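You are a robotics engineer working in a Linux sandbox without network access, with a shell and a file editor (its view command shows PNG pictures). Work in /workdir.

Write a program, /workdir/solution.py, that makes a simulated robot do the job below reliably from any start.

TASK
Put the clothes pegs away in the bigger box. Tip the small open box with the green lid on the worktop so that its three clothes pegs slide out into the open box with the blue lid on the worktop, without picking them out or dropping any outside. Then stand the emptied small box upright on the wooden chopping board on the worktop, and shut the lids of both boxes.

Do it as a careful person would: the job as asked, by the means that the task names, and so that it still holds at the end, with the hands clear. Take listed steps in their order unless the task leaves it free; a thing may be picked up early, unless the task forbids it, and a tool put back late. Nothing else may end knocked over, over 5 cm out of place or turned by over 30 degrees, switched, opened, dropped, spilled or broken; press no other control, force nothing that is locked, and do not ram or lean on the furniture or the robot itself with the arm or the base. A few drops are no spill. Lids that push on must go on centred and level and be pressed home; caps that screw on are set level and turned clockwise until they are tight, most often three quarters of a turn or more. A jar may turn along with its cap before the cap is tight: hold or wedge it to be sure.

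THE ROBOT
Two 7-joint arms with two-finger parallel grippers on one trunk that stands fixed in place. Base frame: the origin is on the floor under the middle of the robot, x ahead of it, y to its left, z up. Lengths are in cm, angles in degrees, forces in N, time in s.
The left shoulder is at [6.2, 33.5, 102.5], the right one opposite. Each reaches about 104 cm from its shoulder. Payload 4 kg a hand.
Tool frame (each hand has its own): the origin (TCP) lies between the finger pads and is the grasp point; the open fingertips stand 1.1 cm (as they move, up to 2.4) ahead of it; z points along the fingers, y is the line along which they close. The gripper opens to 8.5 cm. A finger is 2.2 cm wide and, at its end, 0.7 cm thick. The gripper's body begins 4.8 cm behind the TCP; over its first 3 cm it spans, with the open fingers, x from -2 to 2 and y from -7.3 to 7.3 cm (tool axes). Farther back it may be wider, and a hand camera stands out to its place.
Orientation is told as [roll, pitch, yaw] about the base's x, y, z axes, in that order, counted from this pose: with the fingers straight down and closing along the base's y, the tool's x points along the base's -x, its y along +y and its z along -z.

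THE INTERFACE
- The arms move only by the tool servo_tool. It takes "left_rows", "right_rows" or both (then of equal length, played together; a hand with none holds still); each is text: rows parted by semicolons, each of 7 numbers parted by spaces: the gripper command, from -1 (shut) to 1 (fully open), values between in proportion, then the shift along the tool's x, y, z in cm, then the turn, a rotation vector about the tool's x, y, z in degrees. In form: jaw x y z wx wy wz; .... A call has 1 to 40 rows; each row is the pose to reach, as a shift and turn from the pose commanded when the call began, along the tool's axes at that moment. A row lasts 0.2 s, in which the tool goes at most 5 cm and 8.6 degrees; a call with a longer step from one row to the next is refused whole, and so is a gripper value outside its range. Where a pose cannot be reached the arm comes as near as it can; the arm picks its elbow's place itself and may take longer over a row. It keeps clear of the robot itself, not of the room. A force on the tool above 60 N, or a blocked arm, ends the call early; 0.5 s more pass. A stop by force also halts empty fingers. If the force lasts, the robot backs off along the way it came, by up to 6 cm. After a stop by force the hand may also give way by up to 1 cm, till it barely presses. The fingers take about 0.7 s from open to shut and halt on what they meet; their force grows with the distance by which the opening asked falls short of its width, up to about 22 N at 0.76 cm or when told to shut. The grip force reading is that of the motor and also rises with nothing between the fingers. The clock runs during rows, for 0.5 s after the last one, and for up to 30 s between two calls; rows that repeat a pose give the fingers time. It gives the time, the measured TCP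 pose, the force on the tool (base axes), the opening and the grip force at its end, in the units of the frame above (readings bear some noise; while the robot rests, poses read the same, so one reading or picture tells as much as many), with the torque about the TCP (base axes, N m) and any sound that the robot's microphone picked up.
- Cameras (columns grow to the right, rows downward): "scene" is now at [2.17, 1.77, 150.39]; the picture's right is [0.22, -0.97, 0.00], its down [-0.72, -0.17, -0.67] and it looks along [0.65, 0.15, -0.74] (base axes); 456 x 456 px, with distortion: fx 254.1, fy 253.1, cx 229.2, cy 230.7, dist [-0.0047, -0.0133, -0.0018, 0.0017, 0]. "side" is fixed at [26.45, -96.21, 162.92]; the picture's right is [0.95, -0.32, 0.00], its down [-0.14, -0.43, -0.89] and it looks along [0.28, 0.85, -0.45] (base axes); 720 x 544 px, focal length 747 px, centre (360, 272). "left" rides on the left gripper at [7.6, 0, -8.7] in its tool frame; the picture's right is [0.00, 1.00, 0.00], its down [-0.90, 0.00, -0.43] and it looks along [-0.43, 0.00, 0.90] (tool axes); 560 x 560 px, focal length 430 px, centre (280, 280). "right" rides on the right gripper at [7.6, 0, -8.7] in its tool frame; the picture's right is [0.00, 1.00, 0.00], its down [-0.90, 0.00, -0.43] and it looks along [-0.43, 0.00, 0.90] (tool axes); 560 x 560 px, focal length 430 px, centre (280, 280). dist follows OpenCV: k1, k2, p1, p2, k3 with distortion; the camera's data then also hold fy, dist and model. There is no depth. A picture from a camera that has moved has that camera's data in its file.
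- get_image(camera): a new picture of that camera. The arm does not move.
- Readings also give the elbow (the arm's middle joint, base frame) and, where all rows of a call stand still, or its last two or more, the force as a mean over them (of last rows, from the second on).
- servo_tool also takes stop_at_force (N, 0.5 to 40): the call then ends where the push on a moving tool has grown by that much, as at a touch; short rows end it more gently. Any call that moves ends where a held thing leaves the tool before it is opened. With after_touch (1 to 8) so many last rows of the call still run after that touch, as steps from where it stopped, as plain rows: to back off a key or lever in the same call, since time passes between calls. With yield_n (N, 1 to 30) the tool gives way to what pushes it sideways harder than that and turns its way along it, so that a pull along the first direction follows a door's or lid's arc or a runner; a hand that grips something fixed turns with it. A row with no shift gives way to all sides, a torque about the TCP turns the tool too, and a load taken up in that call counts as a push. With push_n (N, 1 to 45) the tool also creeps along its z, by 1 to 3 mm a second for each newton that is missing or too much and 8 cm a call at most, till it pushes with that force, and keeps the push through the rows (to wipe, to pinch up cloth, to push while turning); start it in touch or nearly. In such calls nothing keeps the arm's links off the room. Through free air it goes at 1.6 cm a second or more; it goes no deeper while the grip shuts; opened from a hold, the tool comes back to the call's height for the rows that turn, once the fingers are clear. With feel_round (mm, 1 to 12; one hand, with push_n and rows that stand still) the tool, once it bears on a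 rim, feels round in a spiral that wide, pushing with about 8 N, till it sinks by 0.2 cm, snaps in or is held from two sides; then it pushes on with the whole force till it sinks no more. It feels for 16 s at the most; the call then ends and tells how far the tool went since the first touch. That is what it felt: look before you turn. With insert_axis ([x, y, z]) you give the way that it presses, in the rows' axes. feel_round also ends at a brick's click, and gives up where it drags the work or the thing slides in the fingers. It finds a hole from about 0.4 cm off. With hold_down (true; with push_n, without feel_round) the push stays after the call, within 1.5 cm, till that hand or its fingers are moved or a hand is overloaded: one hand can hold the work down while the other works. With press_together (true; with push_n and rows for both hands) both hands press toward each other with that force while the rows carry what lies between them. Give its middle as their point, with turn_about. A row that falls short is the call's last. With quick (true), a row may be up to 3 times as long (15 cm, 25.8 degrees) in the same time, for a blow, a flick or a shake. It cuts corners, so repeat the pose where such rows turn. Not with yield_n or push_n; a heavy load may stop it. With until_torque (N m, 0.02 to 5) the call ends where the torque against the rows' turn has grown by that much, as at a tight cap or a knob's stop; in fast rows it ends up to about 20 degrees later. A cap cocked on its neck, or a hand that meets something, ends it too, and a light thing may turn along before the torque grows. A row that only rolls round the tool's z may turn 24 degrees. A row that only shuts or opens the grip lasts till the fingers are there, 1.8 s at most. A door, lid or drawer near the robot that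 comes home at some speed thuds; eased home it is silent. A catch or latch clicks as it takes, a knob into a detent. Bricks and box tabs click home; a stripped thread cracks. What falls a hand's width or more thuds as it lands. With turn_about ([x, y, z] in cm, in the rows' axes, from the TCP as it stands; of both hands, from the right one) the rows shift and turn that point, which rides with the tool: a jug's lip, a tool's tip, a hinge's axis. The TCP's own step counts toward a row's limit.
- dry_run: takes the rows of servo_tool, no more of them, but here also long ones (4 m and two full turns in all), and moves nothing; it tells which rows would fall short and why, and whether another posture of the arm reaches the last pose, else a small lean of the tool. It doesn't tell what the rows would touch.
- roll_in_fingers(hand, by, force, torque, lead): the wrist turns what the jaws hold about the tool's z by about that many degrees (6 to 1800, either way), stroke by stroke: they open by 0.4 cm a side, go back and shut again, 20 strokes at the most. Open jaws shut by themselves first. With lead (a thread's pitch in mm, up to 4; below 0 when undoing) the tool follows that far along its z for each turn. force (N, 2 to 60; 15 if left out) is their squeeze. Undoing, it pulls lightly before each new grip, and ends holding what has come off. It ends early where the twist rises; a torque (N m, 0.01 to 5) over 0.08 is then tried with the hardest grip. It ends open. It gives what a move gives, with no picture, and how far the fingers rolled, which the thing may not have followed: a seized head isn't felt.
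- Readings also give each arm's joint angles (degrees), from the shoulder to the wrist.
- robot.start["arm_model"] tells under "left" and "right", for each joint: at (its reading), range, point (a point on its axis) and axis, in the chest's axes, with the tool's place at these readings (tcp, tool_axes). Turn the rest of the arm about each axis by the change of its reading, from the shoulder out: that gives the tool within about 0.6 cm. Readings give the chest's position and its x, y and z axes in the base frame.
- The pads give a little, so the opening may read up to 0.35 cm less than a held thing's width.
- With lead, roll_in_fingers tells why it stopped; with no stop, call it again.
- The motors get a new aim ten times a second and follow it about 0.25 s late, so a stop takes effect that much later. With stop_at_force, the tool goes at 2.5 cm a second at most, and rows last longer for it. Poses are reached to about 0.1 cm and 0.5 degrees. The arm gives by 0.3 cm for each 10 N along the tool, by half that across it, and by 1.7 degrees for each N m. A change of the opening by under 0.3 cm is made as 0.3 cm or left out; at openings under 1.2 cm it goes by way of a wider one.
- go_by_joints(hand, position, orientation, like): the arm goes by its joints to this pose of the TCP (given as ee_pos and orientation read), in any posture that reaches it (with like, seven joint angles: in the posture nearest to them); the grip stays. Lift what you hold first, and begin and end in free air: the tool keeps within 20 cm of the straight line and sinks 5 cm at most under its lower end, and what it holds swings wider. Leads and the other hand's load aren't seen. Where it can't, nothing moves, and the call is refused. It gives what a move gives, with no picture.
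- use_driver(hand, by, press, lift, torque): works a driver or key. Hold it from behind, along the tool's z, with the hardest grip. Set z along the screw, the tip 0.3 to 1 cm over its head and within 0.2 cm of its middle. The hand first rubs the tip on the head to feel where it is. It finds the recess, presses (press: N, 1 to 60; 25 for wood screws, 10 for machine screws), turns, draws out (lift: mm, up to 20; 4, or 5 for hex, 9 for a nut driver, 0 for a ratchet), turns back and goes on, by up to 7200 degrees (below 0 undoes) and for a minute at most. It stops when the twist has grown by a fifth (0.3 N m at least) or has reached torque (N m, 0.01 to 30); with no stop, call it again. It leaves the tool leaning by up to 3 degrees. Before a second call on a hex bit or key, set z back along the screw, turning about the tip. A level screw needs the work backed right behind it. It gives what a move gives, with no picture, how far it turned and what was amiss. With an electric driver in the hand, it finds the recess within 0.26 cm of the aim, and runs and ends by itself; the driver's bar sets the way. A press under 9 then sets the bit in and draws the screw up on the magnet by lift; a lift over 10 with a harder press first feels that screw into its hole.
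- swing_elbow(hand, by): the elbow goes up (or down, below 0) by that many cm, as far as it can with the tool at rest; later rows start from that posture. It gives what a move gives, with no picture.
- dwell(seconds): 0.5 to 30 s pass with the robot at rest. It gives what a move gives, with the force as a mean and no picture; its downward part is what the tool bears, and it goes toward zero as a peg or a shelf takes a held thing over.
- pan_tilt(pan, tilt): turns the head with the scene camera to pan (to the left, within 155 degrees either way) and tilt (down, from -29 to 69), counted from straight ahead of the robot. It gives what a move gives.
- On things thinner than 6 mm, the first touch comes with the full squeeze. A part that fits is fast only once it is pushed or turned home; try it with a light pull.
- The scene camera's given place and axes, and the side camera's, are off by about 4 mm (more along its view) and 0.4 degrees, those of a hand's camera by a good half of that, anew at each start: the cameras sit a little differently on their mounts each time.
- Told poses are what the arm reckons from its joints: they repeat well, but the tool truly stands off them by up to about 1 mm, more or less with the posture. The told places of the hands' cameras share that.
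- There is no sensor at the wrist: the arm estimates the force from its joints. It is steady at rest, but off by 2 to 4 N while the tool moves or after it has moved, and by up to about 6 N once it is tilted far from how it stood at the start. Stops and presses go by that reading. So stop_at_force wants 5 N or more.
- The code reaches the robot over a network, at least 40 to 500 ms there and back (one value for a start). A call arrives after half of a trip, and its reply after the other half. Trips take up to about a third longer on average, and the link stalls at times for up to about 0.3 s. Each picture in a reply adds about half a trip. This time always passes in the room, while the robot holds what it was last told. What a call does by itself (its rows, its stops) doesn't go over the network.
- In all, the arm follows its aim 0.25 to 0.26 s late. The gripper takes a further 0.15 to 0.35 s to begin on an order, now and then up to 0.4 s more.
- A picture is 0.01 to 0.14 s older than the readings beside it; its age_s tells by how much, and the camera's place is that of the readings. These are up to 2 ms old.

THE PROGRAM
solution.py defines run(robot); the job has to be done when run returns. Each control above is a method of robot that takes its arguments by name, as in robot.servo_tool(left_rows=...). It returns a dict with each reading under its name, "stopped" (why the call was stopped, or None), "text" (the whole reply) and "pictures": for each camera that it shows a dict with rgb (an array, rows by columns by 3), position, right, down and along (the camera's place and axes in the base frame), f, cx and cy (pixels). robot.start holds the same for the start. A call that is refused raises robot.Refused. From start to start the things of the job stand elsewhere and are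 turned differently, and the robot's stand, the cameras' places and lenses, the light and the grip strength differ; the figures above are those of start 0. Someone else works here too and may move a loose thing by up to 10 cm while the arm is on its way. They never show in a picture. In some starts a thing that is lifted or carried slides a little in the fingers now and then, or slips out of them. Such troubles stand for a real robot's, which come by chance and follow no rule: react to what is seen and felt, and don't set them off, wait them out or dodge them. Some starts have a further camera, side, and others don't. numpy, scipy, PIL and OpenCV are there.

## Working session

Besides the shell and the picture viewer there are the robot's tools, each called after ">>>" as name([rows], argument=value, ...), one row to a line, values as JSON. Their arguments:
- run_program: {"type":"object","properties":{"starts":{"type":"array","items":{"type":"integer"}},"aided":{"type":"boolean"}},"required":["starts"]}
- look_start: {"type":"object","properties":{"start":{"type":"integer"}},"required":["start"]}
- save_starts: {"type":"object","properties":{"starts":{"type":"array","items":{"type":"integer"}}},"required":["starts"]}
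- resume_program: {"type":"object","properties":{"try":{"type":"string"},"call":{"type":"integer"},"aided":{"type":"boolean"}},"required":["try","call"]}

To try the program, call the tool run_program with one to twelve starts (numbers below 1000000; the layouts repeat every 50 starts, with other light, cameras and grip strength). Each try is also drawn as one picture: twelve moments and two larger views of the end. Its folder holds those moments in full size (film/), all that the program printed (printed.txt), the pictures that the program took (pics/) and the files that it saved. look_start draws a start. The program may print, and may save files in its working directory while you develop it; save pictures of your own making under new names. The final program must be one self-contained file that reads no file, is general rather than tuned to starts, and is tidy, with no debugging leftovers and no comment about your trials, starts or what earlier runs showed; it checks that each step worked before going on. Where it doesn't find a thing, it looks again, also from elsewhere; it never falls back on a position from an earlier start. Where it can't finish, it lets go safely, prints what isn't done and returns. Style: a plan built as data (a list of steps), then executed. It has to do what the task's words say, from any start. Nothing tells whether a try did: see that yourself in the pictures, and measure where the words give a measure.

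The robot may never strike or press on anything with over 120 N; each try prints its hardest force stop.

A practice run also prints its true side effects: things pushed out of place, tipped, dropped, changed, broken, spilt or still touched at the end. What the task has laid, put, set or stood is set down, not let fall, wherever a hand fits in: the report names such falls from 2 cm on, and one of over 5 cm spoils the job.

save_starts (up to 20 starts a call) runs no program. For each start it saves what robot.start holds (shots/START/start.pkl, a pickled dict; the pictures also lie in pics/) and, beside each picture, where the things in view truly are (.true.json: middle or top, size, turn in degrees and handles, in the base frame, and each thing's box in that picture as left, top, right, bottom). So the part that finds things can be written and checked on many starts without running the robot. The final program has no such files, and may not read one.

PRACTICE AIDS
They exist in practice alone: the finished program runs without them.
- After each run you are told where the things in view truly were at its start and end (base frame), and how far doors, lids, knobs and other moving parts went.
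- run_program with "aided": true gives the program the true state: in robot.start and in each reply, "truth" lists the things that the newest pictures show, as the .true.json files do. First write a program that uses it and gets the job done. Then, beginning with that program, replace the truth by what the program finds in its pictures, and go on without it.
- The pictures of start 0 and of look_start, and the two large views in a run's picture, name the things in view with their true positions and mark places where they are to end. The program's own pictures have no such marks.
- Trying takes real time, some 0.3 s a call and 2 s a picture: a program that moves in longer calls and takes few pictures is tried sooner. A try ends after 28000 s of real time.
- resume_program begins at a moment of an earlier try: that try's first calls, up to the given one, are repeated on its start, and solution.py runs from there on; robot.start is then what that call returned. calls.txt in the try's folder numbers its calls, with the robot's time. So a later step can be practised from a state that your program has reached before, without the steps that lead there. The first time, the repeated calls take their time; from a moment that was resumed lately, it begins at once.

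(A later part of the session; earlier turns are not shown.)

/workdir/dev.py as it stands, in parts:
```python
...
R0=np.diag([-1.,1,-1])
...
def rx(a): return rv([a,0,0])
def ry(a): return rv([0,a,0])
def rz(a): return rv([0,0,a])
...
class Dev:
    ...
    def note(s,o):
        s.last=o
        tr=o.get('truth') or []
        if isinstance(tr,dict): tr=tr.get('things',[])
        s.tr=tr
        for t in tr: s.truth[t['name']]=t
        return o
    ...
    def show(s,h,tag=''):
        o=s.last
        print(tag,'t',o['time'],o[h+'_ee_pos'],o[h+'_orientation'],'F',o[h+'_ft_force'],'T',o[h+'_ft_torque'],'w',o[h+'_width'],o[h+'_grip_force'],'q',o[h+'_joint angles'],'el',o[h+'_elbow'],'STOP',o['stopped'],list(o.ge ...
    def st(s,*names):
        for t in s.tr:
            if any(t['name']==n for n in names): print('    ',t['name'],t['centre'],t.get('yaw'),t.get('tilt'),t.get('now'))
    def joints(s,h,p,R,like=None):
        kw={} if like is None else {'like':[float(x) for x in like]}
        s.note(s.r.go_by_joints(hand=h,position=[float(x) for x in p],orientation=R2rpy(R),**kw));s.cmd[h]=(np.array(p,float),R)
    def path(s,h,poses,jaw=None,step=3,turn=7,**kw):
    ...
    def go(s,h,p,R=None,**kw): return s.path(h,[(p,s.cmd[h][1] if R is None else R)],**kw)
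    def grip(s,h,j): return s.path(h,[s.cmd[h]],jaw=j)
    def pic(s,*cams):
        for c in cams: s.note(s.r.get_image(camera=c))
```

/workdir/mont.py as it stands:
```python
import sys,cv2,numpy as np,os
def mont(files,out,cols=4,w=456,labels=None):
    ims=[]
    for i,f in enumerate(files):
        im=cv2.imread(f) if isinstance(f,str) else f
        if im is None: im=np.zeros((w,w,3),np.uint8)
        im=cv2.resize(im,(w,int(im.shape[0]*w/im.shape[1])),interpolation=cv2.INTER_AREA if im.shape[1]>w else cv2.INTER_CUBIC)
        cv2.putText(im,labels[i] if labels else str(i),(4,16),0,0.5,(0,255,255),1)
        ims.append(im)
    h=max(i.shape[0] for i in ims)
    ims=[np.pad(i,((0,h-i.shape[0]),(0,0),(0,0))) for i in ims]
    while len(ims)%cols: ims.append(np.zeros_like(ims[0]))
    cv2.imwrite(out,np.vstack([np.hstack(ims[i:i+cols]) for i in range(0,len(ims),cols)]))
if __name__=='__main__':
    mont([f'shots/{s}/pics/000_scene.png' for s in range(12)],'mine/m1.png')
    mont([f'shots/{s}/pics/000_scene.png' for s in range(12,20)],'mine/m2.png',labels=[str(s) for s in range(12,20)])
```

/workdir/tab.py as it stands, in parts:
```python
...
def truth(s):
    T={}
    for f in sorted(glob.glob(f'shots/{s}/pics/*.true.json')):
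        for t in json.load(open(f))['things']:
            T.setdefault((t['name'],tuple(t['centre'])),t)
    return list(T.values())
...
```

```bash
cd /workdir && cut -c1-330 runs/003_start1/printed.txt | head -12; ls runs/003_start1 runs/003_start1/pics | grep -v json | tr '\n' ' '; python3 -c "
from mont import *
import glob
f=sorted(glob.glob('runs/003_start1/pics/*.png'))[4:16]
mont(f,'mine/m.png',cols=4,w=480,labels=[x.split('/')[-1] for x in f])
"
```

```text
<class 'list'>
 t 2.9 [30.04, 39.98, 123.96] [-0.4, 0.1, 0.1] F [1.8, -1.7, -2.5] T [0.31, 0.38, 0.03] w 8.53 0.1 q [60.1, -16.0, 51.7, 77.7, 13.1, 111.9, 175.4] el [1.12, 43.11, 143.09] STOP None [] ["left joints allow a turn about the tool's z of: [20.0, -360.0]"]
 t 5.8 [39.06, 4.02, 107.16] [0.0, 0.0, 0.0] F [0.2, 0.5, 1.3] T [0.0, 0.01, -0.11] w 8.53 0.1 q [39.1, 26.8, -15.6, 67.9, 7.0, 86.2, 126.5] el [20.9, -21.62, 140.1] STOP None [] ["right joints allow a turn about the tool's z of: [350.0, -90.0]"]
 t 16.0 [36.98, 4.95, 99.73] [-0.2, 70.0, 179.9] F [1.6, 4.2, -0.9] T [-0.49, -0.24, -0.67] w 8.53 0.0 q [66.2, 36.7, -29.2, 117.7, -91.6, -87.4, 29.1] el [16.6, -10.4, 136.39] STOP None [] []
 t 17.8 [38.8, 5.02, 96.05] [-0.1, 70.0, 179.7] F [2.1, 5.1, 1.1] T [-0.6, -0.08, -0.77] w 8.53 0.0 q [65.5, 41.9, -26.6, 118.2, -87.7, -86.2, 24.2] el [18.1, -7.91, 134.0] STOP None [] ["right joints allow a turn about the tool's z of: [200.0, -150.0]"]
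 t 21.5 [44.24, 5.02, 94.11] [-0.1, 69.8, 179.7] F [1.8, 4.3, -0.9] T [-0.56, -0.36, -0.78] w 8.53 0.0 q [59.6, 44.5, -23.9, 116.8, -80.3, -81.9, 24.6] el [21.3, -8.01, 132.69] STOP stopped in row 6 (right hand): the force on the tool changed by as much as was asked; the commanded pose now lies on the row's line, as far along as
     snack box [47.0, 5.0, 94.2] 0.0 0 None
     snack box lid [47.0, 10.8, 100.4] None None 115.0
 t 23.9 [44.23, 5.03, 94.15] [-0.5, 70.0, 179.3] F [2.8, 3.9, 0.6] T [-0.65, -0.4, -0.75] w 7.99 27.7 q [59.7, 44.5, -23.8, 116.8, -80.2, -82.1, 24.3] el [21.29, -8.01, 132.61] STOP None [] ["right joints allow a turn about the tool's z of: [200.0, -150.0]"]
     snack box [47.2, 5.0, 94.2] 0.0 0 None
     snack box lid [47.2, 10.9, 100.4] None None 115.0
 t 26.0 [44.45, 4.99, 104.01] [-0.3, 69.9, 179.7] F [2.0, 3.6, -3.5] T [-0.54, -0.66, -0.72] w 7.99 27.8 q [57.3, 31.2, -26.0, 113.4, -87.0, -78.5, 40.5] el [18.1, -15.19, 138.59] STOP None [] ["right joints allow a turn about the tool's z of: [210.0, -130.0]"]
runs/003_start1: calls.txt film film.png pics printed.txt solution.py  runs/003_start1/pics: 000_left.png 000_right.png 000_scene.png 000_side.png 004_right.png 007_right.png 008_side.png 010_right.png 013_right.png 014_side.png 016_right.png 017_side.png 019_right.png 020_side.png 023_right.png 024_side.png 026_right.png 027_side.png 029_right.png 030_side.png 033_right.png 034_side.png 
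```

View /workdir/mine/m.png

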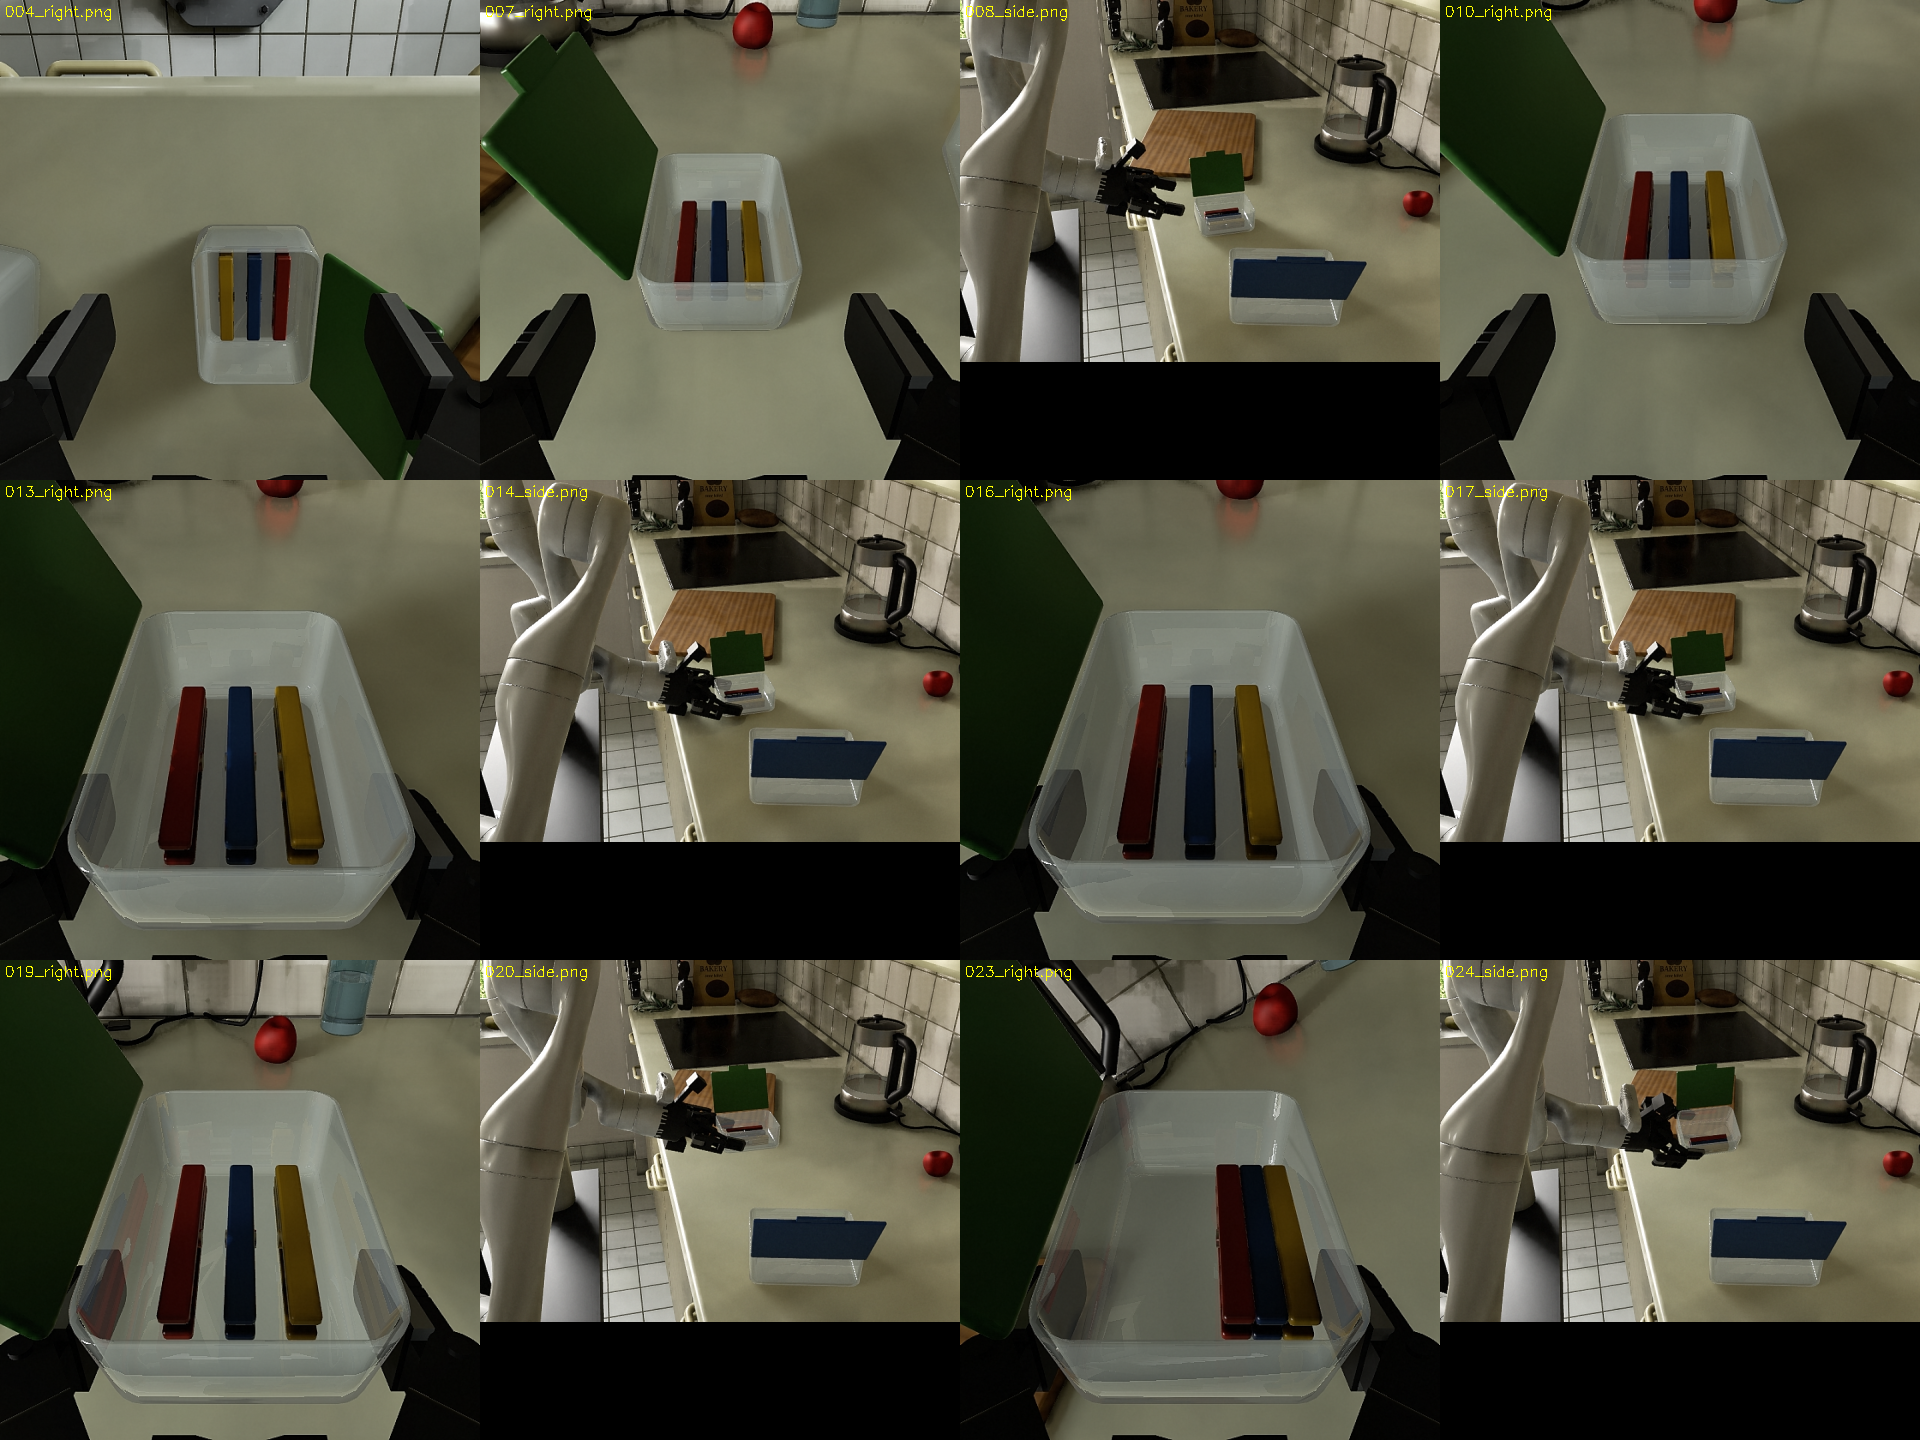

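```bash
cd /workdir && grep -o "STOP stopped.*" runs/003_start1/printed.txt | cut -c1-600; pip list 2>/dev/null | tr -s ' ' | tr '\n' ';' | cut -c1-1500
cat dev.py > solution.py; cat >> solution.py <<'E'
def close(d,h,name,L,R):
    t=d.truth[name+' lid'];pv=np.array(t['pivot']);yaw=d.truth[name]['yaw']
    u=rz(yaw)@[0,-1,0];z=np.array([0,0,1.])
    tip=lambda a,r,o:pv+r*(u*np.cos(np.radians(a))+z*np.sin(np.radians(a)))+o*(-u*np.sin(np.radians(a))+z*np.cos(np.radians(a)))
    T=lambda p:(p-R[:,2]*2.4,R)
    r=L-1.5
    p=tip(115,r,3)
    d.path(h,[T(p+[0,0,8])],jaw=-1);d.path(h,[T(p)]);d.pic('side');d.show(h)
    for a0,a1 in ((115,80),(80,40),(40,10)):
        d.path(h,[T(tip(a,r,1.0 if a>40 else 0.6)) for a in np.arange(a0,a1-1,-5)]);d.pic('side');d.show(h,a1);d.st(name,name+' lid')
    for o in (0.8,0.5,0.3,0.1,-0.1,-0.3,-0.5):
        d.path(h,[T(tip(0,r,o))]*3);d.show(h,o);d.pic('scene');d.st(name,name+' lid')
    d.path(h,[T(tip(0,r,8))]);d.pic('side',h);d.st(name,name+' lid')
def run(robot):
    d=Dev(robot);h='right'
    S=np.array(d.truth['snack box']['centre']);L=np.array(d.truth['lunch box']['centre']);B=np.array(d.truth['bamboo chopping board']['centre'])
    d.go('left',[25,55,124])
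    Rg=ry(-70)@rz(180)@R0
    g=np.array([-2.8,0,0.1])
    p=S+g
    d.joints(h,p-Rg[:,2]*8+[0,0,3],Rg,[60,44,-22,117,-79,-82,24])
    d.go(h,p-Rg[:,2]*6)
    d.go(h,p,step=1);d.show(h)
    d.grip(h,-1);d.show(h)
    d.go(h,p+[0,0,22]);d.pic(h);d.st('snack box')
    lip=np.array([1.7,-4,2.25])
    def P(psi,sg,rho,at):
        Rb=rz(psi)@ry(sg)@rx(rho);return at+Rb@(g-lip),Rb@Rg
    at=np.r_[L[:2],103]
    d.path(h,[P(-11,0,0,at+[0,0,15]),P(-11,30,0,at+[0,0,12]),P(-11,30,70,at+[0,0,4]),P(-11,30,80,at)]);d.show(h)
    for rho in range(90,151,10):
        d.path(h,[P(-11,30,rho,at)]*3,turn=4);d.show(h,rho);d.pic(h,'side');d.st('clothes peg')
    d.path(h,[P(-11,30,80,at+[0,0,4]),P(-11,0,0,at+[0,0,15])]);d.show(h)
    d.path(h,[P(20,0,0,np.r_[50,10,118]),P(45,0,0,np.r_[B[:2],110]),P(45,0,0,np.r_[B[:2],99])]);d.show(h)
    d.path(h,[P(45,0,0,np.r_[B[:2],97.8])],step=0.4);d.show(h);d.pic(h,'side');d.st('snack box')
    d.grip(h,1);d.go(h,d.cmd[h][0]-d.cmd[h][1][:,2]*8,step=1.5);d.pic(h);d.st('snack box')
    d.go(h,[45,0,125]);d.joints(h,[40,-20,124],R0,[30,8,-4,62,0,110,145])
    close(d,h,'lunch box',12,ry(-35)@R0)
    d.go(h,[40,-20,124],R0)
    close(d,'left','snack box',8,ry(-20)@R0)
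E
```

```text
STOP stopped in row 6 (right hand): the force on the tool changed by as much as was asked; the commanded pose now lies on the row's line, as far along as the tool got [] ["right joints allow a turn about the tool's z of: [200.0, -150.0]", "stopped in row 6 (right hand): the force on the tool changed by as much as was asked; the commanded pose now lies on the row's line, as far along as the tool got"]
```

>>> run_program(starts=[9], aided=true)

```text
start 9: the program crashed; ended at 82 s after 42 calls; force stops 0; side effects: lunch box lid is still touched; picture: runs/004_start9/film.png
truly, at the start (base frame, cm): snack box middle [52.0, 5.0, 94.2], turned 0.0 degrees; lunch box middle [66.1, -17.5, 95.0], turned -11.0 degrees; clothes peg middle [52.0, 7.0, 92.9], turned 0.0 degrees; clothes peg middle [52.0, 5.0, 92.9], turned 0.0 degrees; clothes peg middle [52.0, 3.0, 92.9], turned 0.0 degrees; bamboo chopping board middle [58.7, 34.2, 92.6], turned -169.0 degrees; snack box lid middle [52.0, 10.9, 100.4], turned to 115.0 degrees (shut 0.0, open 115.0); lunch box lid middle [67.8, -9.0, 103.7], turned to 115.0 degrees (shut 0.0, open 115.0); clothes peg jaw middle [52.0, 7.0, 93.8], turned to -0.0 degrees (shut 0.0, open 13.0); clothes peg jaw middle [52.0, 5.0, 93.8], turned to -0.0 degrees (shut 0.0, open 13.0); clothes peg jaw middle [52.0, 3.0, 93.8], turned to -0.0 degrees (shut 0.0, open 13.0); sticky note middle [63.9, 1.5, 150.5], turned -90.0 degrees
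truly, at the end (base frame, cm): snack box middle [59.1, 5.1, 94.2], turned 39.0 degrees; lunch box middle [65.9, -18.4, 95.2], turned -11.0 degrees; clothes peg middle [57.1, 6.4, 92.9], turned 36.0 degrees; clothes peg middle [58.2, 4.7, 92.9], turned 35.0 degrees; clothes peg middle [59.2, 3.0, 92.9], turned 35.0 degrees; bamboo chopping board middle [58.7, 34.2, 92.6], turned -169.0 degrees; snack box lid middle [55.4, 9.7, 100.4], turned to 115.0 degrees (shut 0.0, open 115.0); lunch box lid middle [67.6, -9.6, 103.6], turned to 115.0 degrees (shut 0.0, open 115.0); clothes peg jaw middle [59.2, 3.0, 93.8], turned to -0.0 degrees (shut 0.0, open 13.0); clothes peg jaw middle [58.2, 4.7, 93.8], turned to -0.0 degrees (shut 0.0, open 13.0); clothes peg jaw middle [57.1, 6.4, 93.8], turned to -0.0 degrees (shut 0.0, open 13.0); tomato middle [92.3, 0.3, 94.4], turned 0.0 degrees; food box cupboard drawer middle [60.0, -21.5, 79.3], slid to 0.0 (shut 0.0, open 41.0); water bottle middle [102.0, -10.5, 104.6], turned -70.0 degrees; lid middle [102.0, -10.5, 116.8], turned -70.0 degrees; spotted mug middle [86.0, -33.6, 97.4], turned -130.0 degrees
truly, parts that move: snack box lid turns from 0 (shut) to 115 (open) degrees: 115 at the start, 114.9 to 115 on the way, 115 at the end; lunch box lid turns from 0 (shut) to 115 (open) degrees: 115 at the start, 115 to 115 on the way, 115 at the end; clothes peg jaw turns from 0 (shut) to 13 (open) degrees: -0 at the start, -0 to -0 on the way, -0 at the end; clothes peg jaw turns from 0 (shut) to 13 (open) degrees: -0 at the start, -0 to -0 on the way, -0 at the end; clothes peg jaw turns from 0 (shut) to 13 (open) degrees: -0 at the start, -0 to -0 on the way, -0 at the end; clothes peg jaw turns from 0 (shut) to 13 (open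) degrees: -0 at the start, -0 to -0 on the way, -0 at the end; clothes peg jaw turns from 0 (shut) to 13 (open) degrees: -0 at the start, -0 to -0 on the way, -0 at the end; clothes peg jaw turns from 0 (shut) to 13 (open) degrees: -0 at the start, -0 to -0 on the way, -0 at the end
el [12.31, -8.41, 136.0] STOP None [] ["right joints allow a turn about the tool's z of: [170.0, -300.0]"]
     clothes peg [57.1, 6.4, 92.9] 36.0 0 None
     clothes peg [58.2, 4.7, 92.9] 35.0 0 None
     clothes peg [59.2, 3.0, 92.9] 35.0 0 None
150 t 39.0 [63.71, -19.43, 108.6] [-63.9, -61.1, 65.8] F [0.9, -1.7, -0.3] T [0.02, 0.03, 0.15] w 0.0 30.8 q [80.0, 41.2, 79.2, 130.1, -173.2, 36.9, -19.4] el [12.0, -5.4, 133.68] STOP None [] ["right joints allow a turn about the tool's z of: [160.0, -310.0]"]
     clothes peg [57.1, 6.4, 92.9] 36.0 0 None
     clothes peg [58.2, 4.7, 92.9] 35.0 0 None
     clothes peg [59.2, 3.0, 92.9] 35.0 0 None
 t 44.6 [62.41, -12.68, 115.88] [0.2, 69.9, 169.1] F [0.0, -0.9, 0.1] T [0.03, -0.02, 0.05] w 0.0 30.8 q [97.6, 46.6, 96.9, 107.7, -42.1, 12.9, -4.8] el [3.21, -2.09, 130.9] STOP None [] ["right joints allow a turn about the tool's z of: [200.0, -280.0]"]
 t 54.9 [52.69, 33.85, 96.87] [-0.1, 70.3, -135.1] F [-1.1, -0.9, -1.1] T [0.24, -0.34, -0.14] w 0.0 31.3 q [56.1, 49.1, -7.5, 87.9, 146.9, 32.2, -151.2] el [24.19, -6.9, 130.09] STOP None [] ["right joints allow a turn about the tool's z of: [130.0, -360.0]"]
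 t 56.2 [52.68, 33.87, 95.62] [-0.2, 70.2, -135.2] F [0.1, -0.9, -1.6] T [0.41, -0.39, -0.03] w 0.0 30.3 q [55.6, 50.5, -8.4, 88.1, 148.0, 33.7, -151.8] el [24.81, -6.59, 129.3] STOP None [] ["right joints allow a turn about the tool's z of: [130.0, -360.0]"]
     snack box [59.1, 5.1, 94.2] 39.0 0 None
     snack box [59.1, 5.1, 94.2] 39.0 0 None
Traceback (most recent call last):
  File "solution.py", line 92, in run
    close(d,h,'lunch box',12,ry(-35)@R0)
    ~~~~~^^^^^^^^^^^^^^^^^^^^^^^^^^^^^^^
  File "solution.py", line 62, in close
    d.path(h,[T(p+[0,0,8])],jaw=-1);d.path(h,[T(p)]);d.pic('side');d.show(h)
                                                                   ~~~~~~^^^
  File "solution.py", line 29, in show
    print(tag,'t',o['time'],o[h+'_ee_pos'],o[h+'_orientation'],'F',o[h+'_ft_force'],'T',o[h+'_ft_torque'],'w',o[h+'_width'],o[h+'_grip_force'],'q',o[h+'_joint angles'],'el',o[h+'_elbow'],'STOP',o['stopped'],list(o.get('pictures',{})),[l for l in o['text'].split('\n') if not l.startswith(('left_','right_','time','chest','head'))])
                  ~^^^^^^^^
KeyError: 'time'
```

```bash
cd /workdir && cut -c1-260 runs/004_start9/printed.txt | head -8; cut -c1-200 runs/004_start9/calls.txt | head -20; ls runs/004_start9/film
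```

```text
 t 16.5 [49.24, 4.98, 94.27] [-0.5, 69.8, 179.4] F [0.2, -0.2, -1.9] T [-0.02, -0.33, 0.01] w 8.51 0.1 q [56.5, 43.9, -18.5, 114.3, -75.9, -75.1, 27.0] el [22.49, -9.1, 132.99] STOP None [] ["right joints allow a turn about the tool's z of: [220.0, -150.0]"]
 t 18.4 [49.21, 4.98, 94.29] [-0.5, 69.8, 179.4] F [0.1, -0.3, -2.0] T [-0.01, -0.35, 0.01] w 0.0 31.5 q [56.5, 43.8, -18.6, 114.3, -75.9, -75.1, 27.0] el [22.49, -9.1, 132.99] STOP None [] ["right joints allow a turn about the tool's z of: [220.0, -150.0]"]
     snack box [59.1, 5.1, 94.2] 39.0 0 None
 t 26.9 [64.57, -14.37, 108.36] [-58.5, -1.8, 101.5] F [1.1, -1.9, -0.8] T [0.26, -0.1, 0.17] w 0.0 30.6 q [58.2, 16.7, 46.4, 114.2, -130.5, 7.6, 28.1] el [13.22, -22.69, 142.6] STOP None [] ["right joints allow a turn about the tool's z of: [250.0, -190.0]"]
90 t 28.5 [64.61, -15.0, 108.67] [-61.5, -10.0, 96.3] F [0.4, 0.2, -1.4] T [0.02, -0.17, -0.21] w 0.0 30.7 q [65.8, 19.3, 57.1, 117.4, -141.8, 14.3, 27.8] el [12.7, -20.2, 142.0] STOP None [] ["right joints allow a turn about the tool's z of: [240.0, -240.0]"]
     clothes peg [57.1, 6.4, 92.9] 36.0 0 None
     clothes peg [58.2, 4.7, 92.9] 35.0 0 None
     clothes peg [59.2, 3.0, 92.9] 35.0 0 None
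1 3.5 s servo_tool
2 13.8 s go_by_joints
3 14.7 s servo_tool
4 16.5 s servo_tool
5 18.4 s servo_tool
6 20.6 s servo_tool
7 20.7 s get_image
8 26.9 s servo_tool
9 28.5 s servo_tool
10 28.6 s get_image
11 28.7 s get_image
12 30.3 s servo_tool
13 30.3 s get_image
14 30.4 s get_image
15 32.0 s servo_tool
16 32.1 s get_image
17 32.2 s get_image
18 33.8 s servo_tool
19 33.8 s get_image
20 33.9 s get_image
00_0s.png
01_14s.png
02_21s.png
03_27s.png
04_32s.png
05_37s.png
06_45s.png
07_55s.png
08_60s.png
09_65s.png
10_78s.png
11_82s.png
```

View /workdir/runs/004_start9/film.png

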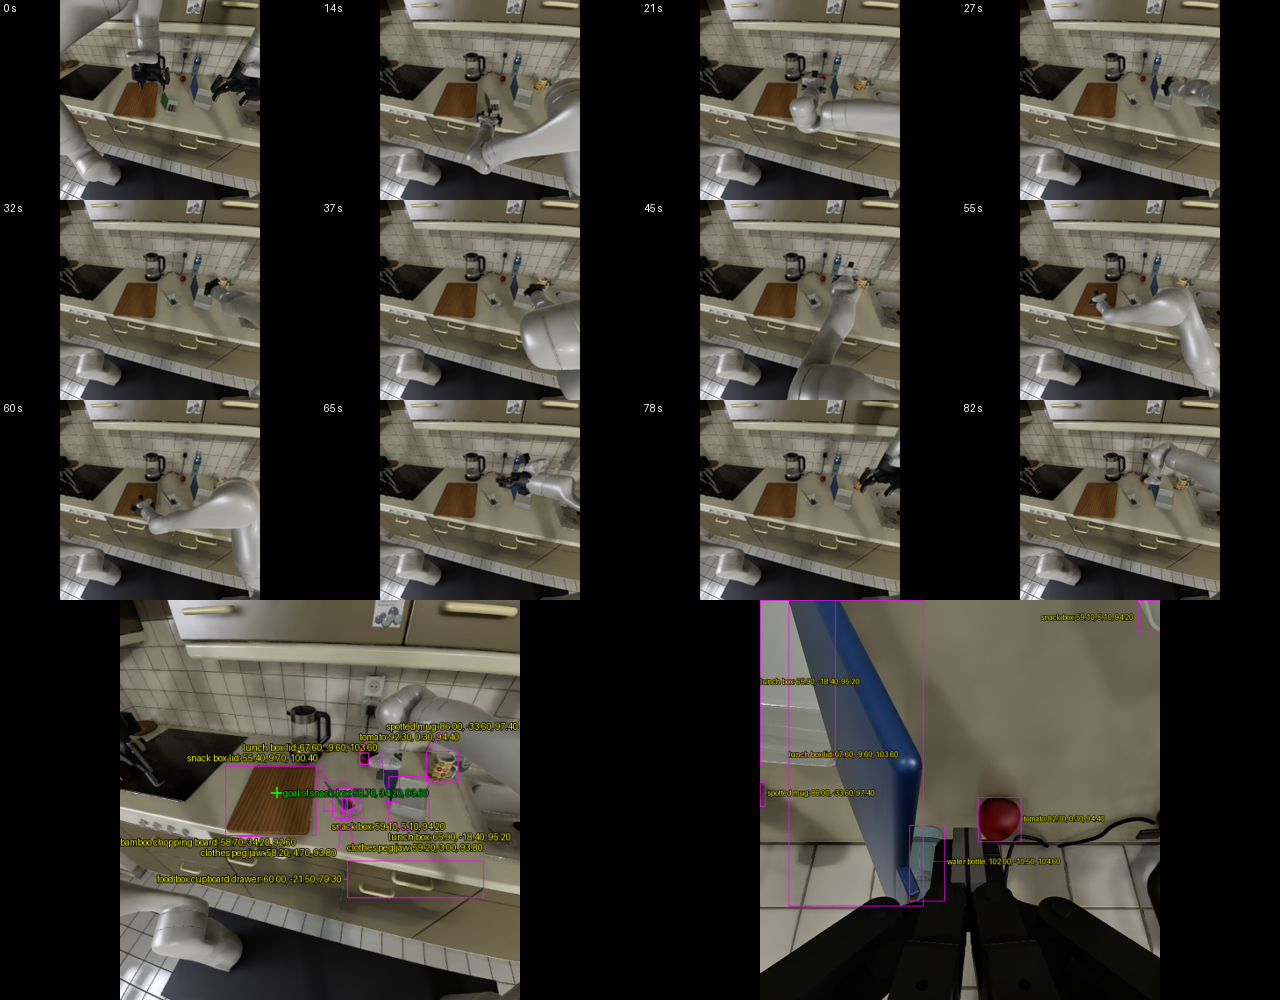

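```bash
cd /workdir && sed -i "s/        s.last=o$/        if 'time' in o: s.last=o\n        s.img=o/" dev.py && cp solution.py exp2.py && cat dev.py > solution.py; cat >> solution.py <<'E'
def run(robot):
    d=Dev(robot);h='right'
    d.show(h);d.pic(h);d.st('snack box');print(d.img.keys(),d.img['text'])
    Rg=ry(-70)@rz(180)@R0
    p=np.array([52,5,94.2])+[-2.8,0,0.1]
    d.go(h,p-Rg[:,2]*6);d.show(h);d.pic(h);d.st('snack box')
    for k in (4,3,2,1,0):
        d.go(h,p-Rg[:,2]*k);d.show(h);d.pic(h);d.st('snack box')
E
```

```text
(no output)
```

>>> resume_program(try="runs/004_start9", call=2, aided=true)

```text
start 9: the program ran to its end; ended at 19 s after 13 calls; force stops 0; side effects: none; picture: runs/005_start9/film.png
truly, at the start (base frame, cm): snack box middle [52.0, 5.0, 94.2], turned 0.0 degrees; lunch box middle [66.1, -17.5, 95.0], turned -11.0 degrees; clothes peg middle [52.0, 7.0, 92.9], turned 0.0 degrees; clothes peg middle [52.0, 5.0, 92.9], turned 0.0 degrees; clothes peg middle [52.0, 3.0, 92.9], turned 0.0 degrees; bamboo chopping board middle [58.7, 34.2, 92.6], turned -169.0 degrees; snack box lid middle [52.0, 10.9, 100.4], turned to 115.0 degrees (shut 0.0, open 115.0); lunch box lid middle [67.8, -9.0, 103.7], turned to 115.0 degrees (shut 0.0, open 115.0); clothes peg jaw middle [52.0, 7.0, 93.8], turned to -0.0 degrees (shut 0.0, open 13.0); clothes peg jaw middle [52.0, 5.0, 93.8], turned to -0.0 degrees (shut 0.0, open 13.0); clothes peg jaw middle [52.0, 3.0, 93.8], turned to -0.0 degrees (shut 0.0, open 13.0); sticky note middle [63.9, 1.5, 150.5], turned -90.0 degrees
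truly, at the end (base frame, cm): snack box middle [55.3, 3.8, 94.2], turned 22.0 degrees; lunch box middle [66.1, -17.5, 95.0], turned -11.0 degrees; clothes peg middle [54.4, 5.6, 92.9], turned 21.0 degrees; clothes peg middle [55.0, 3.7, 92.9], turned 21.0 degrees; clothes peg middle [55.6, 1.8, 92.9], turned 20.0 degrees; bamboo chopping board middle [58.7, 34.2, 92.6], turned -169.0 degrees; snack box lid middle [53.2, 9.2, 100.4], turned to 114.9 degrees (shut 0.0, open 115.0); lunch box lid middle [67.8, -9.0, 103.7], turned to 115.0 degrees (shut 0.0, open 115.0); clothes peg jaw middle [54.4, 5.6, 93.8], turned to -0.0 degrees (shut 0.0, open 13.0); clothes peg jaw middle [55.0, 3.7, 93.8], turned to -0.0 degrees (shut 0.0, open 13.0); clothes peg jaw middle [55.6, 1.8, 93.8], turned to -0.0 degrees (shut 0.0, open 13.0); bowl cupboard drawer middle [59.9, 30.0, 79.2], slid to 0.0 (shut 0.0, open 41.0); food box cupboard drawer middle [60.0, -21.5, 79.3], slid to 0.0 (shut 0.0, open 41.0); tomato middle [92.3, 0.3, 94.4], turned 0.0 degrees
truly, parts that move: snack box lid turns from 0 (shut) to 115 (open) degrees: 115 at the start, 114.9 to 115 on the way, 114.9 at the end; lunch box lid turns from 0 (shut) to 115 (open) degrees: 115 at the start, 115 to 115 on the way, 115 at the end; clothes peg jaw turns from 0 (shut) to 13 (open) degrees: -0 at the start, -0 to -0 on the way, -0 at the end; clothes peg jaw turns from 0 (shut) to 13 (open) degrees: -0 at the start, -0 to -0 on the way, -0 at the end; clothes peg jaw turns from 0 (shut) to 13 (open) degrees: -0 at the start, -0 to -0 on the way, -0 at the end; clothes peg jaw turns from 0 (shut) to 13 (open) degrees: -0 at the start, -0 to -0 on the way, -0 at the end; clothes peg jaw turns from 0 (shut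) to 13 (open) degrees: -0 at the start, -0 to -0 on the way, -0 at the end; clothes peg jaw turns from 0 (shut) to 13 (open) degrees: -0 at the start, -0 to -0 on the way, -0 at the end
 t 13.8 [41.69, 4.96, 99.99] [-0.6, 69.8, 179.3] F [0.3, -0.9, -1.8] T [0.2, -0.1, -0.13] w 8.51 0.0 q [63.4, 35.3, -23.2, 116.6, -87.6, -80.3, 32.0] el [17.3, -11.7, 137.0] STOP None [] []
     snack box [53.1, 2.9, 94.2] 14.0 0 None
dict_keys(['stopped', 'text', 'taken', 'truth', 'pictures']) taken
 t 14.8 [43.54, 5.04, 96.35] [-0.5, 69.8, 179.4] F [0.0, -0.5, -0.4] T [0.12, -0.08, 0.26] w 8.51 0.2 q [61.7, 40.7, -22.1, 116.8, -83.0, -80.0, 27.1] el [19.51, -9.29, 134.51] STOP None [] ["right joints allow a turn about the tool's z of: [200.0, -140.0]"]
     snack box [53.1, 2.9, 94.2] 14.0 0 None
 t 15.7 [45.46, 5.02, 95.66] [-0.5, 69.8, 179.4] F [1.2, 0.2, -0.4] T [-0.05, -0.11, 0.07] w 8.51 0.0 q [59.8, 41.7, -20.9, 116.1, -80.6, -78.3, 27.1] el [20.49, -9.3, 134.11] STOP None [] ["right joints allow a turn about the tool's z of: [200.0, -150.0]"]
     snack box [53.1, 2.9, 94.2] 14.0 0 None
 t 16.5 [46.36, 5.0, 95.4] [-0.6, 69.8, 179.3] F [0.5, -0.4, -1.8] T [0.07, -0.3, 0.04] w 8.51 0.1 q [59.0, 42.1, -20.4, 115.8, -79.5, -77.6, 27.1] el [20.9, -9.29, 133.8] STOP None [] ["right joints allow a turn about the tool's z of: [200.0, -150.0]"]
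     snack box [53.1, 2.9, 94.2] 14.0 0 None
 t 17.4 [47.3, 5.08, 95.07] [-0.6, 69.8, 179.4] F [1.0, -0.9, -0.4] T [0.1, -0.19, 0.0] w 8.51 0.1 q [58.2, 42.7, -19.8, 115.2, -78.2, -76.7, 27.2] el [21.41, -9.19, 133.6] STOP None [] ["right joints allow a turn about the tool's z of: [210.0, -150.0]"]
     snack box [53.7, 3.1, 94.2] 16.0 0 None
 t 18.2 [48.27, 5.01, 94.68] [-0.4, 69.8, 179.4] F [0.2, -0.7, -0.2] T [0.12, -0.08, -0.06] w 8.51 0.1 q [57.3, 43.3, -19.2, 114.7, -77.1, -76.0, 27.2] el [22.0, -9.21, 133.3] STOP None [] ["right joints allow a turn about the tool's z of: [210.0, -150.0]"]
     snack box [54.5, 3.4, 94.2] 18.0 0 None
 t 19.1 [49.23, 5.08, 94.4] [-0.6, 69.8, 179.3] F [-1.1, -1.8, -0.3] T [0.16, -0.02, 0.13] w 8.51 0.1 q [56.5, 43.8, -18.6, 114.1, -76.0, -75.1, 27.3] el [22.5, -9.2, 133.0] STOP None [] ["right joints allow a turn about the tool's z of: [220.0, -150.0]"]
     snack box [55.3, 3.8, 94.2] 22.0 0 None
```

```bash
cd /workdir && cat dev.py > solution.py; sed -n '/^def close/,$p' exp2.py | python3 -c "
import sys
s=sys.stdin.read()
s=s.replace('''    d.go(h,p-Rg[:,2]*6)
    d.go(h,p,step=1);d.show(h)
''','''    d.pic(h);d.st('snack box','clothes peg');t=d.truth['snack box'];Y=rz(t['yaw']);p=np.array(t['centre'])+Y@g
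    d.go(h,p-Y@Rg[:,2]*6,Y@Rg)
    d.go(h,p,step=1);d.show(h)
''').replace('''    d.go(h,[45,0,125]);''','''    d.go(h,[45,0,125]);d.pic('scene');''')
print(s)" >> solution.py; cp solution.py exp2.py
```

```text
(no output)
```

>>> run_program(starts=[9], aided=true)

```text
start 9: the program ran to its end; ended at 125 s after 94 calls; force stops 0; side effects: none; picture: runs/006_start9/film.png
truly, at the start (base frame, cm): snack box middle [52.0, 5.0, 94.2], turned 0.0 degrees; lunch box middle [66.1, -17.5, 95.0], turned -11.0 degrees; clothes peg middle [52.0, 7.0, 92.9], turned 0.0 degrees; clothes peg middle [52.0, 5.0, 92.9], turned 0.0 degrees; clothes peg middle [52.0, 3.0, 92.9], turned 0.0 degrees; bamboo chopping board middle [58.7, 34.2, 92.6], turned -169.0 degrees; snack box lid middle [52.0, 10.9, 100.4], turned to 115.0 degrees (shut 0.0, open 115.0); lunch box lid middle [67.8, -9.0, 103.7], turned to 115.0 degrees (shut 0.0, open 115.0); clothes peg jaw middle [52.0, 7.0, 93.8], turned to -0.0 degrees (shut 0.0, open 13.0); clothes peg jaw middle [52.0, 5.0, 93.8], turned to -0.0 degrees (shut 0.0, open 13.0); clothes peg jaw middle [52.0, 3.0, 93.8], turned to -0.0 degrees (shut 0.0, open 13.0); sticky note middle [63.9, 1.5, 150.5], turned -90.0 degrees
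truly, at the end (base frame, cm): snack box middle [54.9, 36.1, 95.5], turned 45.0 degrees; lunch box middle [65.9, -19.8, 95.0], turned -10.0 degrees; clothes peg middle [72.6, -19.0, 92.9], turned -95.0 degrees; clothes peg middle [66.8, -22.7, 93.5], turned 23.0 degrees; clothes peg middle [61.5, -20.4, 93.5], turned 165.0 degrees; bamboo chopping board middle [58.7, 34.2, 92.6], turned -169.0 degrees; snack box lid middle [50.8, 40.2, 101.7], turned to 114.8 degrees (shut 0.0, open 115.0); lunch box lid middle [65.9, -20.0, 98.3], turned to -0.0 degrees (shut 0.0, open 115.0); bowl cupboard drawer middle [59.9, 30.0, 79.2], slid to 0.0 (shut 0.0, open 41.0); lid middle [92.7, 31.0, 113.8], turned to -0.0 degrees (shut 0.0, open 82.0); glass kettle middle [93.1, 28.5, 103.9], turned -78.0 degrees; clothes peg jaw middle [61.5, -20.4, 92.6], turned to -0.0 degrees (shut 0.0, open 13.0); kettle base middle [92.5, 31.5, 92.9], turned -78.0 degrees; switch middle [94.7, 21.0, 95.4], turned to 0.0 degrees (shut 0.0, open 14.0); clothes peg jaw middle [66.8, -22.7, 92.6], turned to -0.0 degrees (shut 0.0, open 13.0); sticky note middle [63.9, 1.5, 150.5], turned -90.0 degrees
truly, parts that move: snack box lid turns from 0 (shut) to 115 (open) degrees: 115 at the start, 114.7 to 115 on the way, 114.8 at the end; lunch box lid turns from 0 (shut) to 115 (open) degrees: 115 at the start, -0 to 115 on the way, -0 at the end; clothes peg jaw turns from 0 (shut) to 13 (open) degrees: -0 at the start, -0 to -0 on the way, -0 at the end; clothes peg jaw turns from 0 (shut) to 13 (open) degrees: -0 at the start, -0 to -0 on the way, -0 at the end; clothes peg jaw turns from 0 (shut) to 13 (open) degrees: -0 at the start, -0 to -0 on the way, -0 at the end; clothes peg jaw turns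 from 0 (shut) to 13 (open) degrees: -0 at the start, -0 to -0 on the way, -0 at the end; clothes peg jaw turns from 0 (shut) to 13 (open) degrees: -0 at the start, -0 to -0 on the way, -0 at the end; clothes peg jaw turns from 0 (shut) to 13 (open) degrees: -0 at the start, -0 to -0 on the way, -0 at the end
7.8, 47.9, 59.7, 134.8] el [23.8, 46.9, 138.0] STOP None [] ["left joints allow a turn about the tool's z of: [50.0, -340.0]"]
     snack box [54.9, 36.1, 95.5] 45.0 0 None
     snack box lid [50.8, 40.2, 101.7] None None 114.8
0.5 t 117.1 [57.7, 27.26, 100.74] [0.1, -20.3, 0.1] F [0.7, -0.4, 1.8] T [-0.04, 0.17, -0.09] w 0.0 32.8 q [138.6, -33.4, 106.3, 98.1, 48.2, 59.3, 134.5] el [23.89, 46.9, 138.01] STOP None [] ["left joints allow a turn about the tool's z of: [50.0, -340.0]"]
     snack box [54.9, 36.1, 95.5] 45.0 0 None
     snack box lid [50.8, 40.2, 101.7] None None 114.8
0.3 t 118.4 [57.71, 27.27, 100.56] [0.1, -20.3, 0.1] F [-0.5, 0.0, 1.3] T [-0.06, -0.05, -0.11] w 0.0 33.2 q [138.7, -33.5, 106.4, 98.3, 48.4, 59.1, 134.3] el [24.0, 46.99, 137.89] STOP None [] ["left joints allow a turn about the tool's z of: [50.0, -340.0]"]
     snack box [54.9, 36.1, 95.5] 45.0 0 None
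     snack box lid [50.8, 40.2, 101.7] None None 114.8
0.1 t 119.6 [57.71, 27.26, 100.36] [0.1, -20.3, 0.1] F [-0.3, 1.0, 1.9] T [-0.2, -0.01, -0.17] w 0.0 32.7 q [138.8, -33.6, 106.6, 98.6, 48.6, 58.8, 134.1] el [24.0, 46.99, 137.89] STOP None [] ["left joints allow a turn about the tool's z of: [50.0, -340.0]"]
     snack box [54.9, 36.1, 95.5] 45.0 0 None
     snack box lid [50.8, 40.2, 101.7] None None 114.8
-0.1 t 120.9 [57.69, 27.28, 100.15] [0.1, -20.3, 0.1] F [-0.2, 0.9, 1.5] T [-0.2, -0.1, -0.09] w 0.0 33.3 q [138.9, -33.7, 106.7, 98.8, 48.9, 58.6, 133.9] el [24.1, 46.99, 137.79] STOP None [] ["left joints allow a turn about the tool's z of: [50.0, -340.0]"]
     snack box [54.9, 36.1, 95.5] 45.0 0 None
     snack box lid [50.8, 40.2, 101.7] None None 114.8
-0.3 t 122.1 [57.71, 27.27, 99.94] [0.1, -20.3, 0.1] F [-0.8, 0.7, 1.4] T [-0.22, -0.13, -0.09] w 0.0 32.8 q [139.0, -33.8, 106.9, 99.0, 49.1, 58.3, 133.6] el [24.19, 47.01, 137.82] STOP None [] ["left joints allow a turn about the tool's z of: [50.0, -340.0]"]
     snack box [54.9, 36.1, 95.5] 45.0 0 None
     snack box lid [50.8, 40.2, 101.7] None None 114.8
-0.5 t 123.3 [57.72, 27.29, 99.74] [0.1, -20.3, 0.1] F [-1.3, -0.1, 1.8] T [-0.04, -0.15, -0.08] w 0.0 32.9 q [139.0, -33.9, 107.0, 99.3, 49.3, 58.1, 133.4] el [24.31, 47.02, 137.71] STOP None [] ["left joints allow a turn about the tool's z of: [50.0, -340.0]"]
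     snack box [54.9, 36.1, 95.5] 45.0 0 None
     snack box lid [50.8, 40.2, 101.7] None None 114.8
     snack box [54.9, 36.1, 95.5] 45.0 0 None
     snack box lid [50.8, 40.2, 101.7] None None 114.8
```

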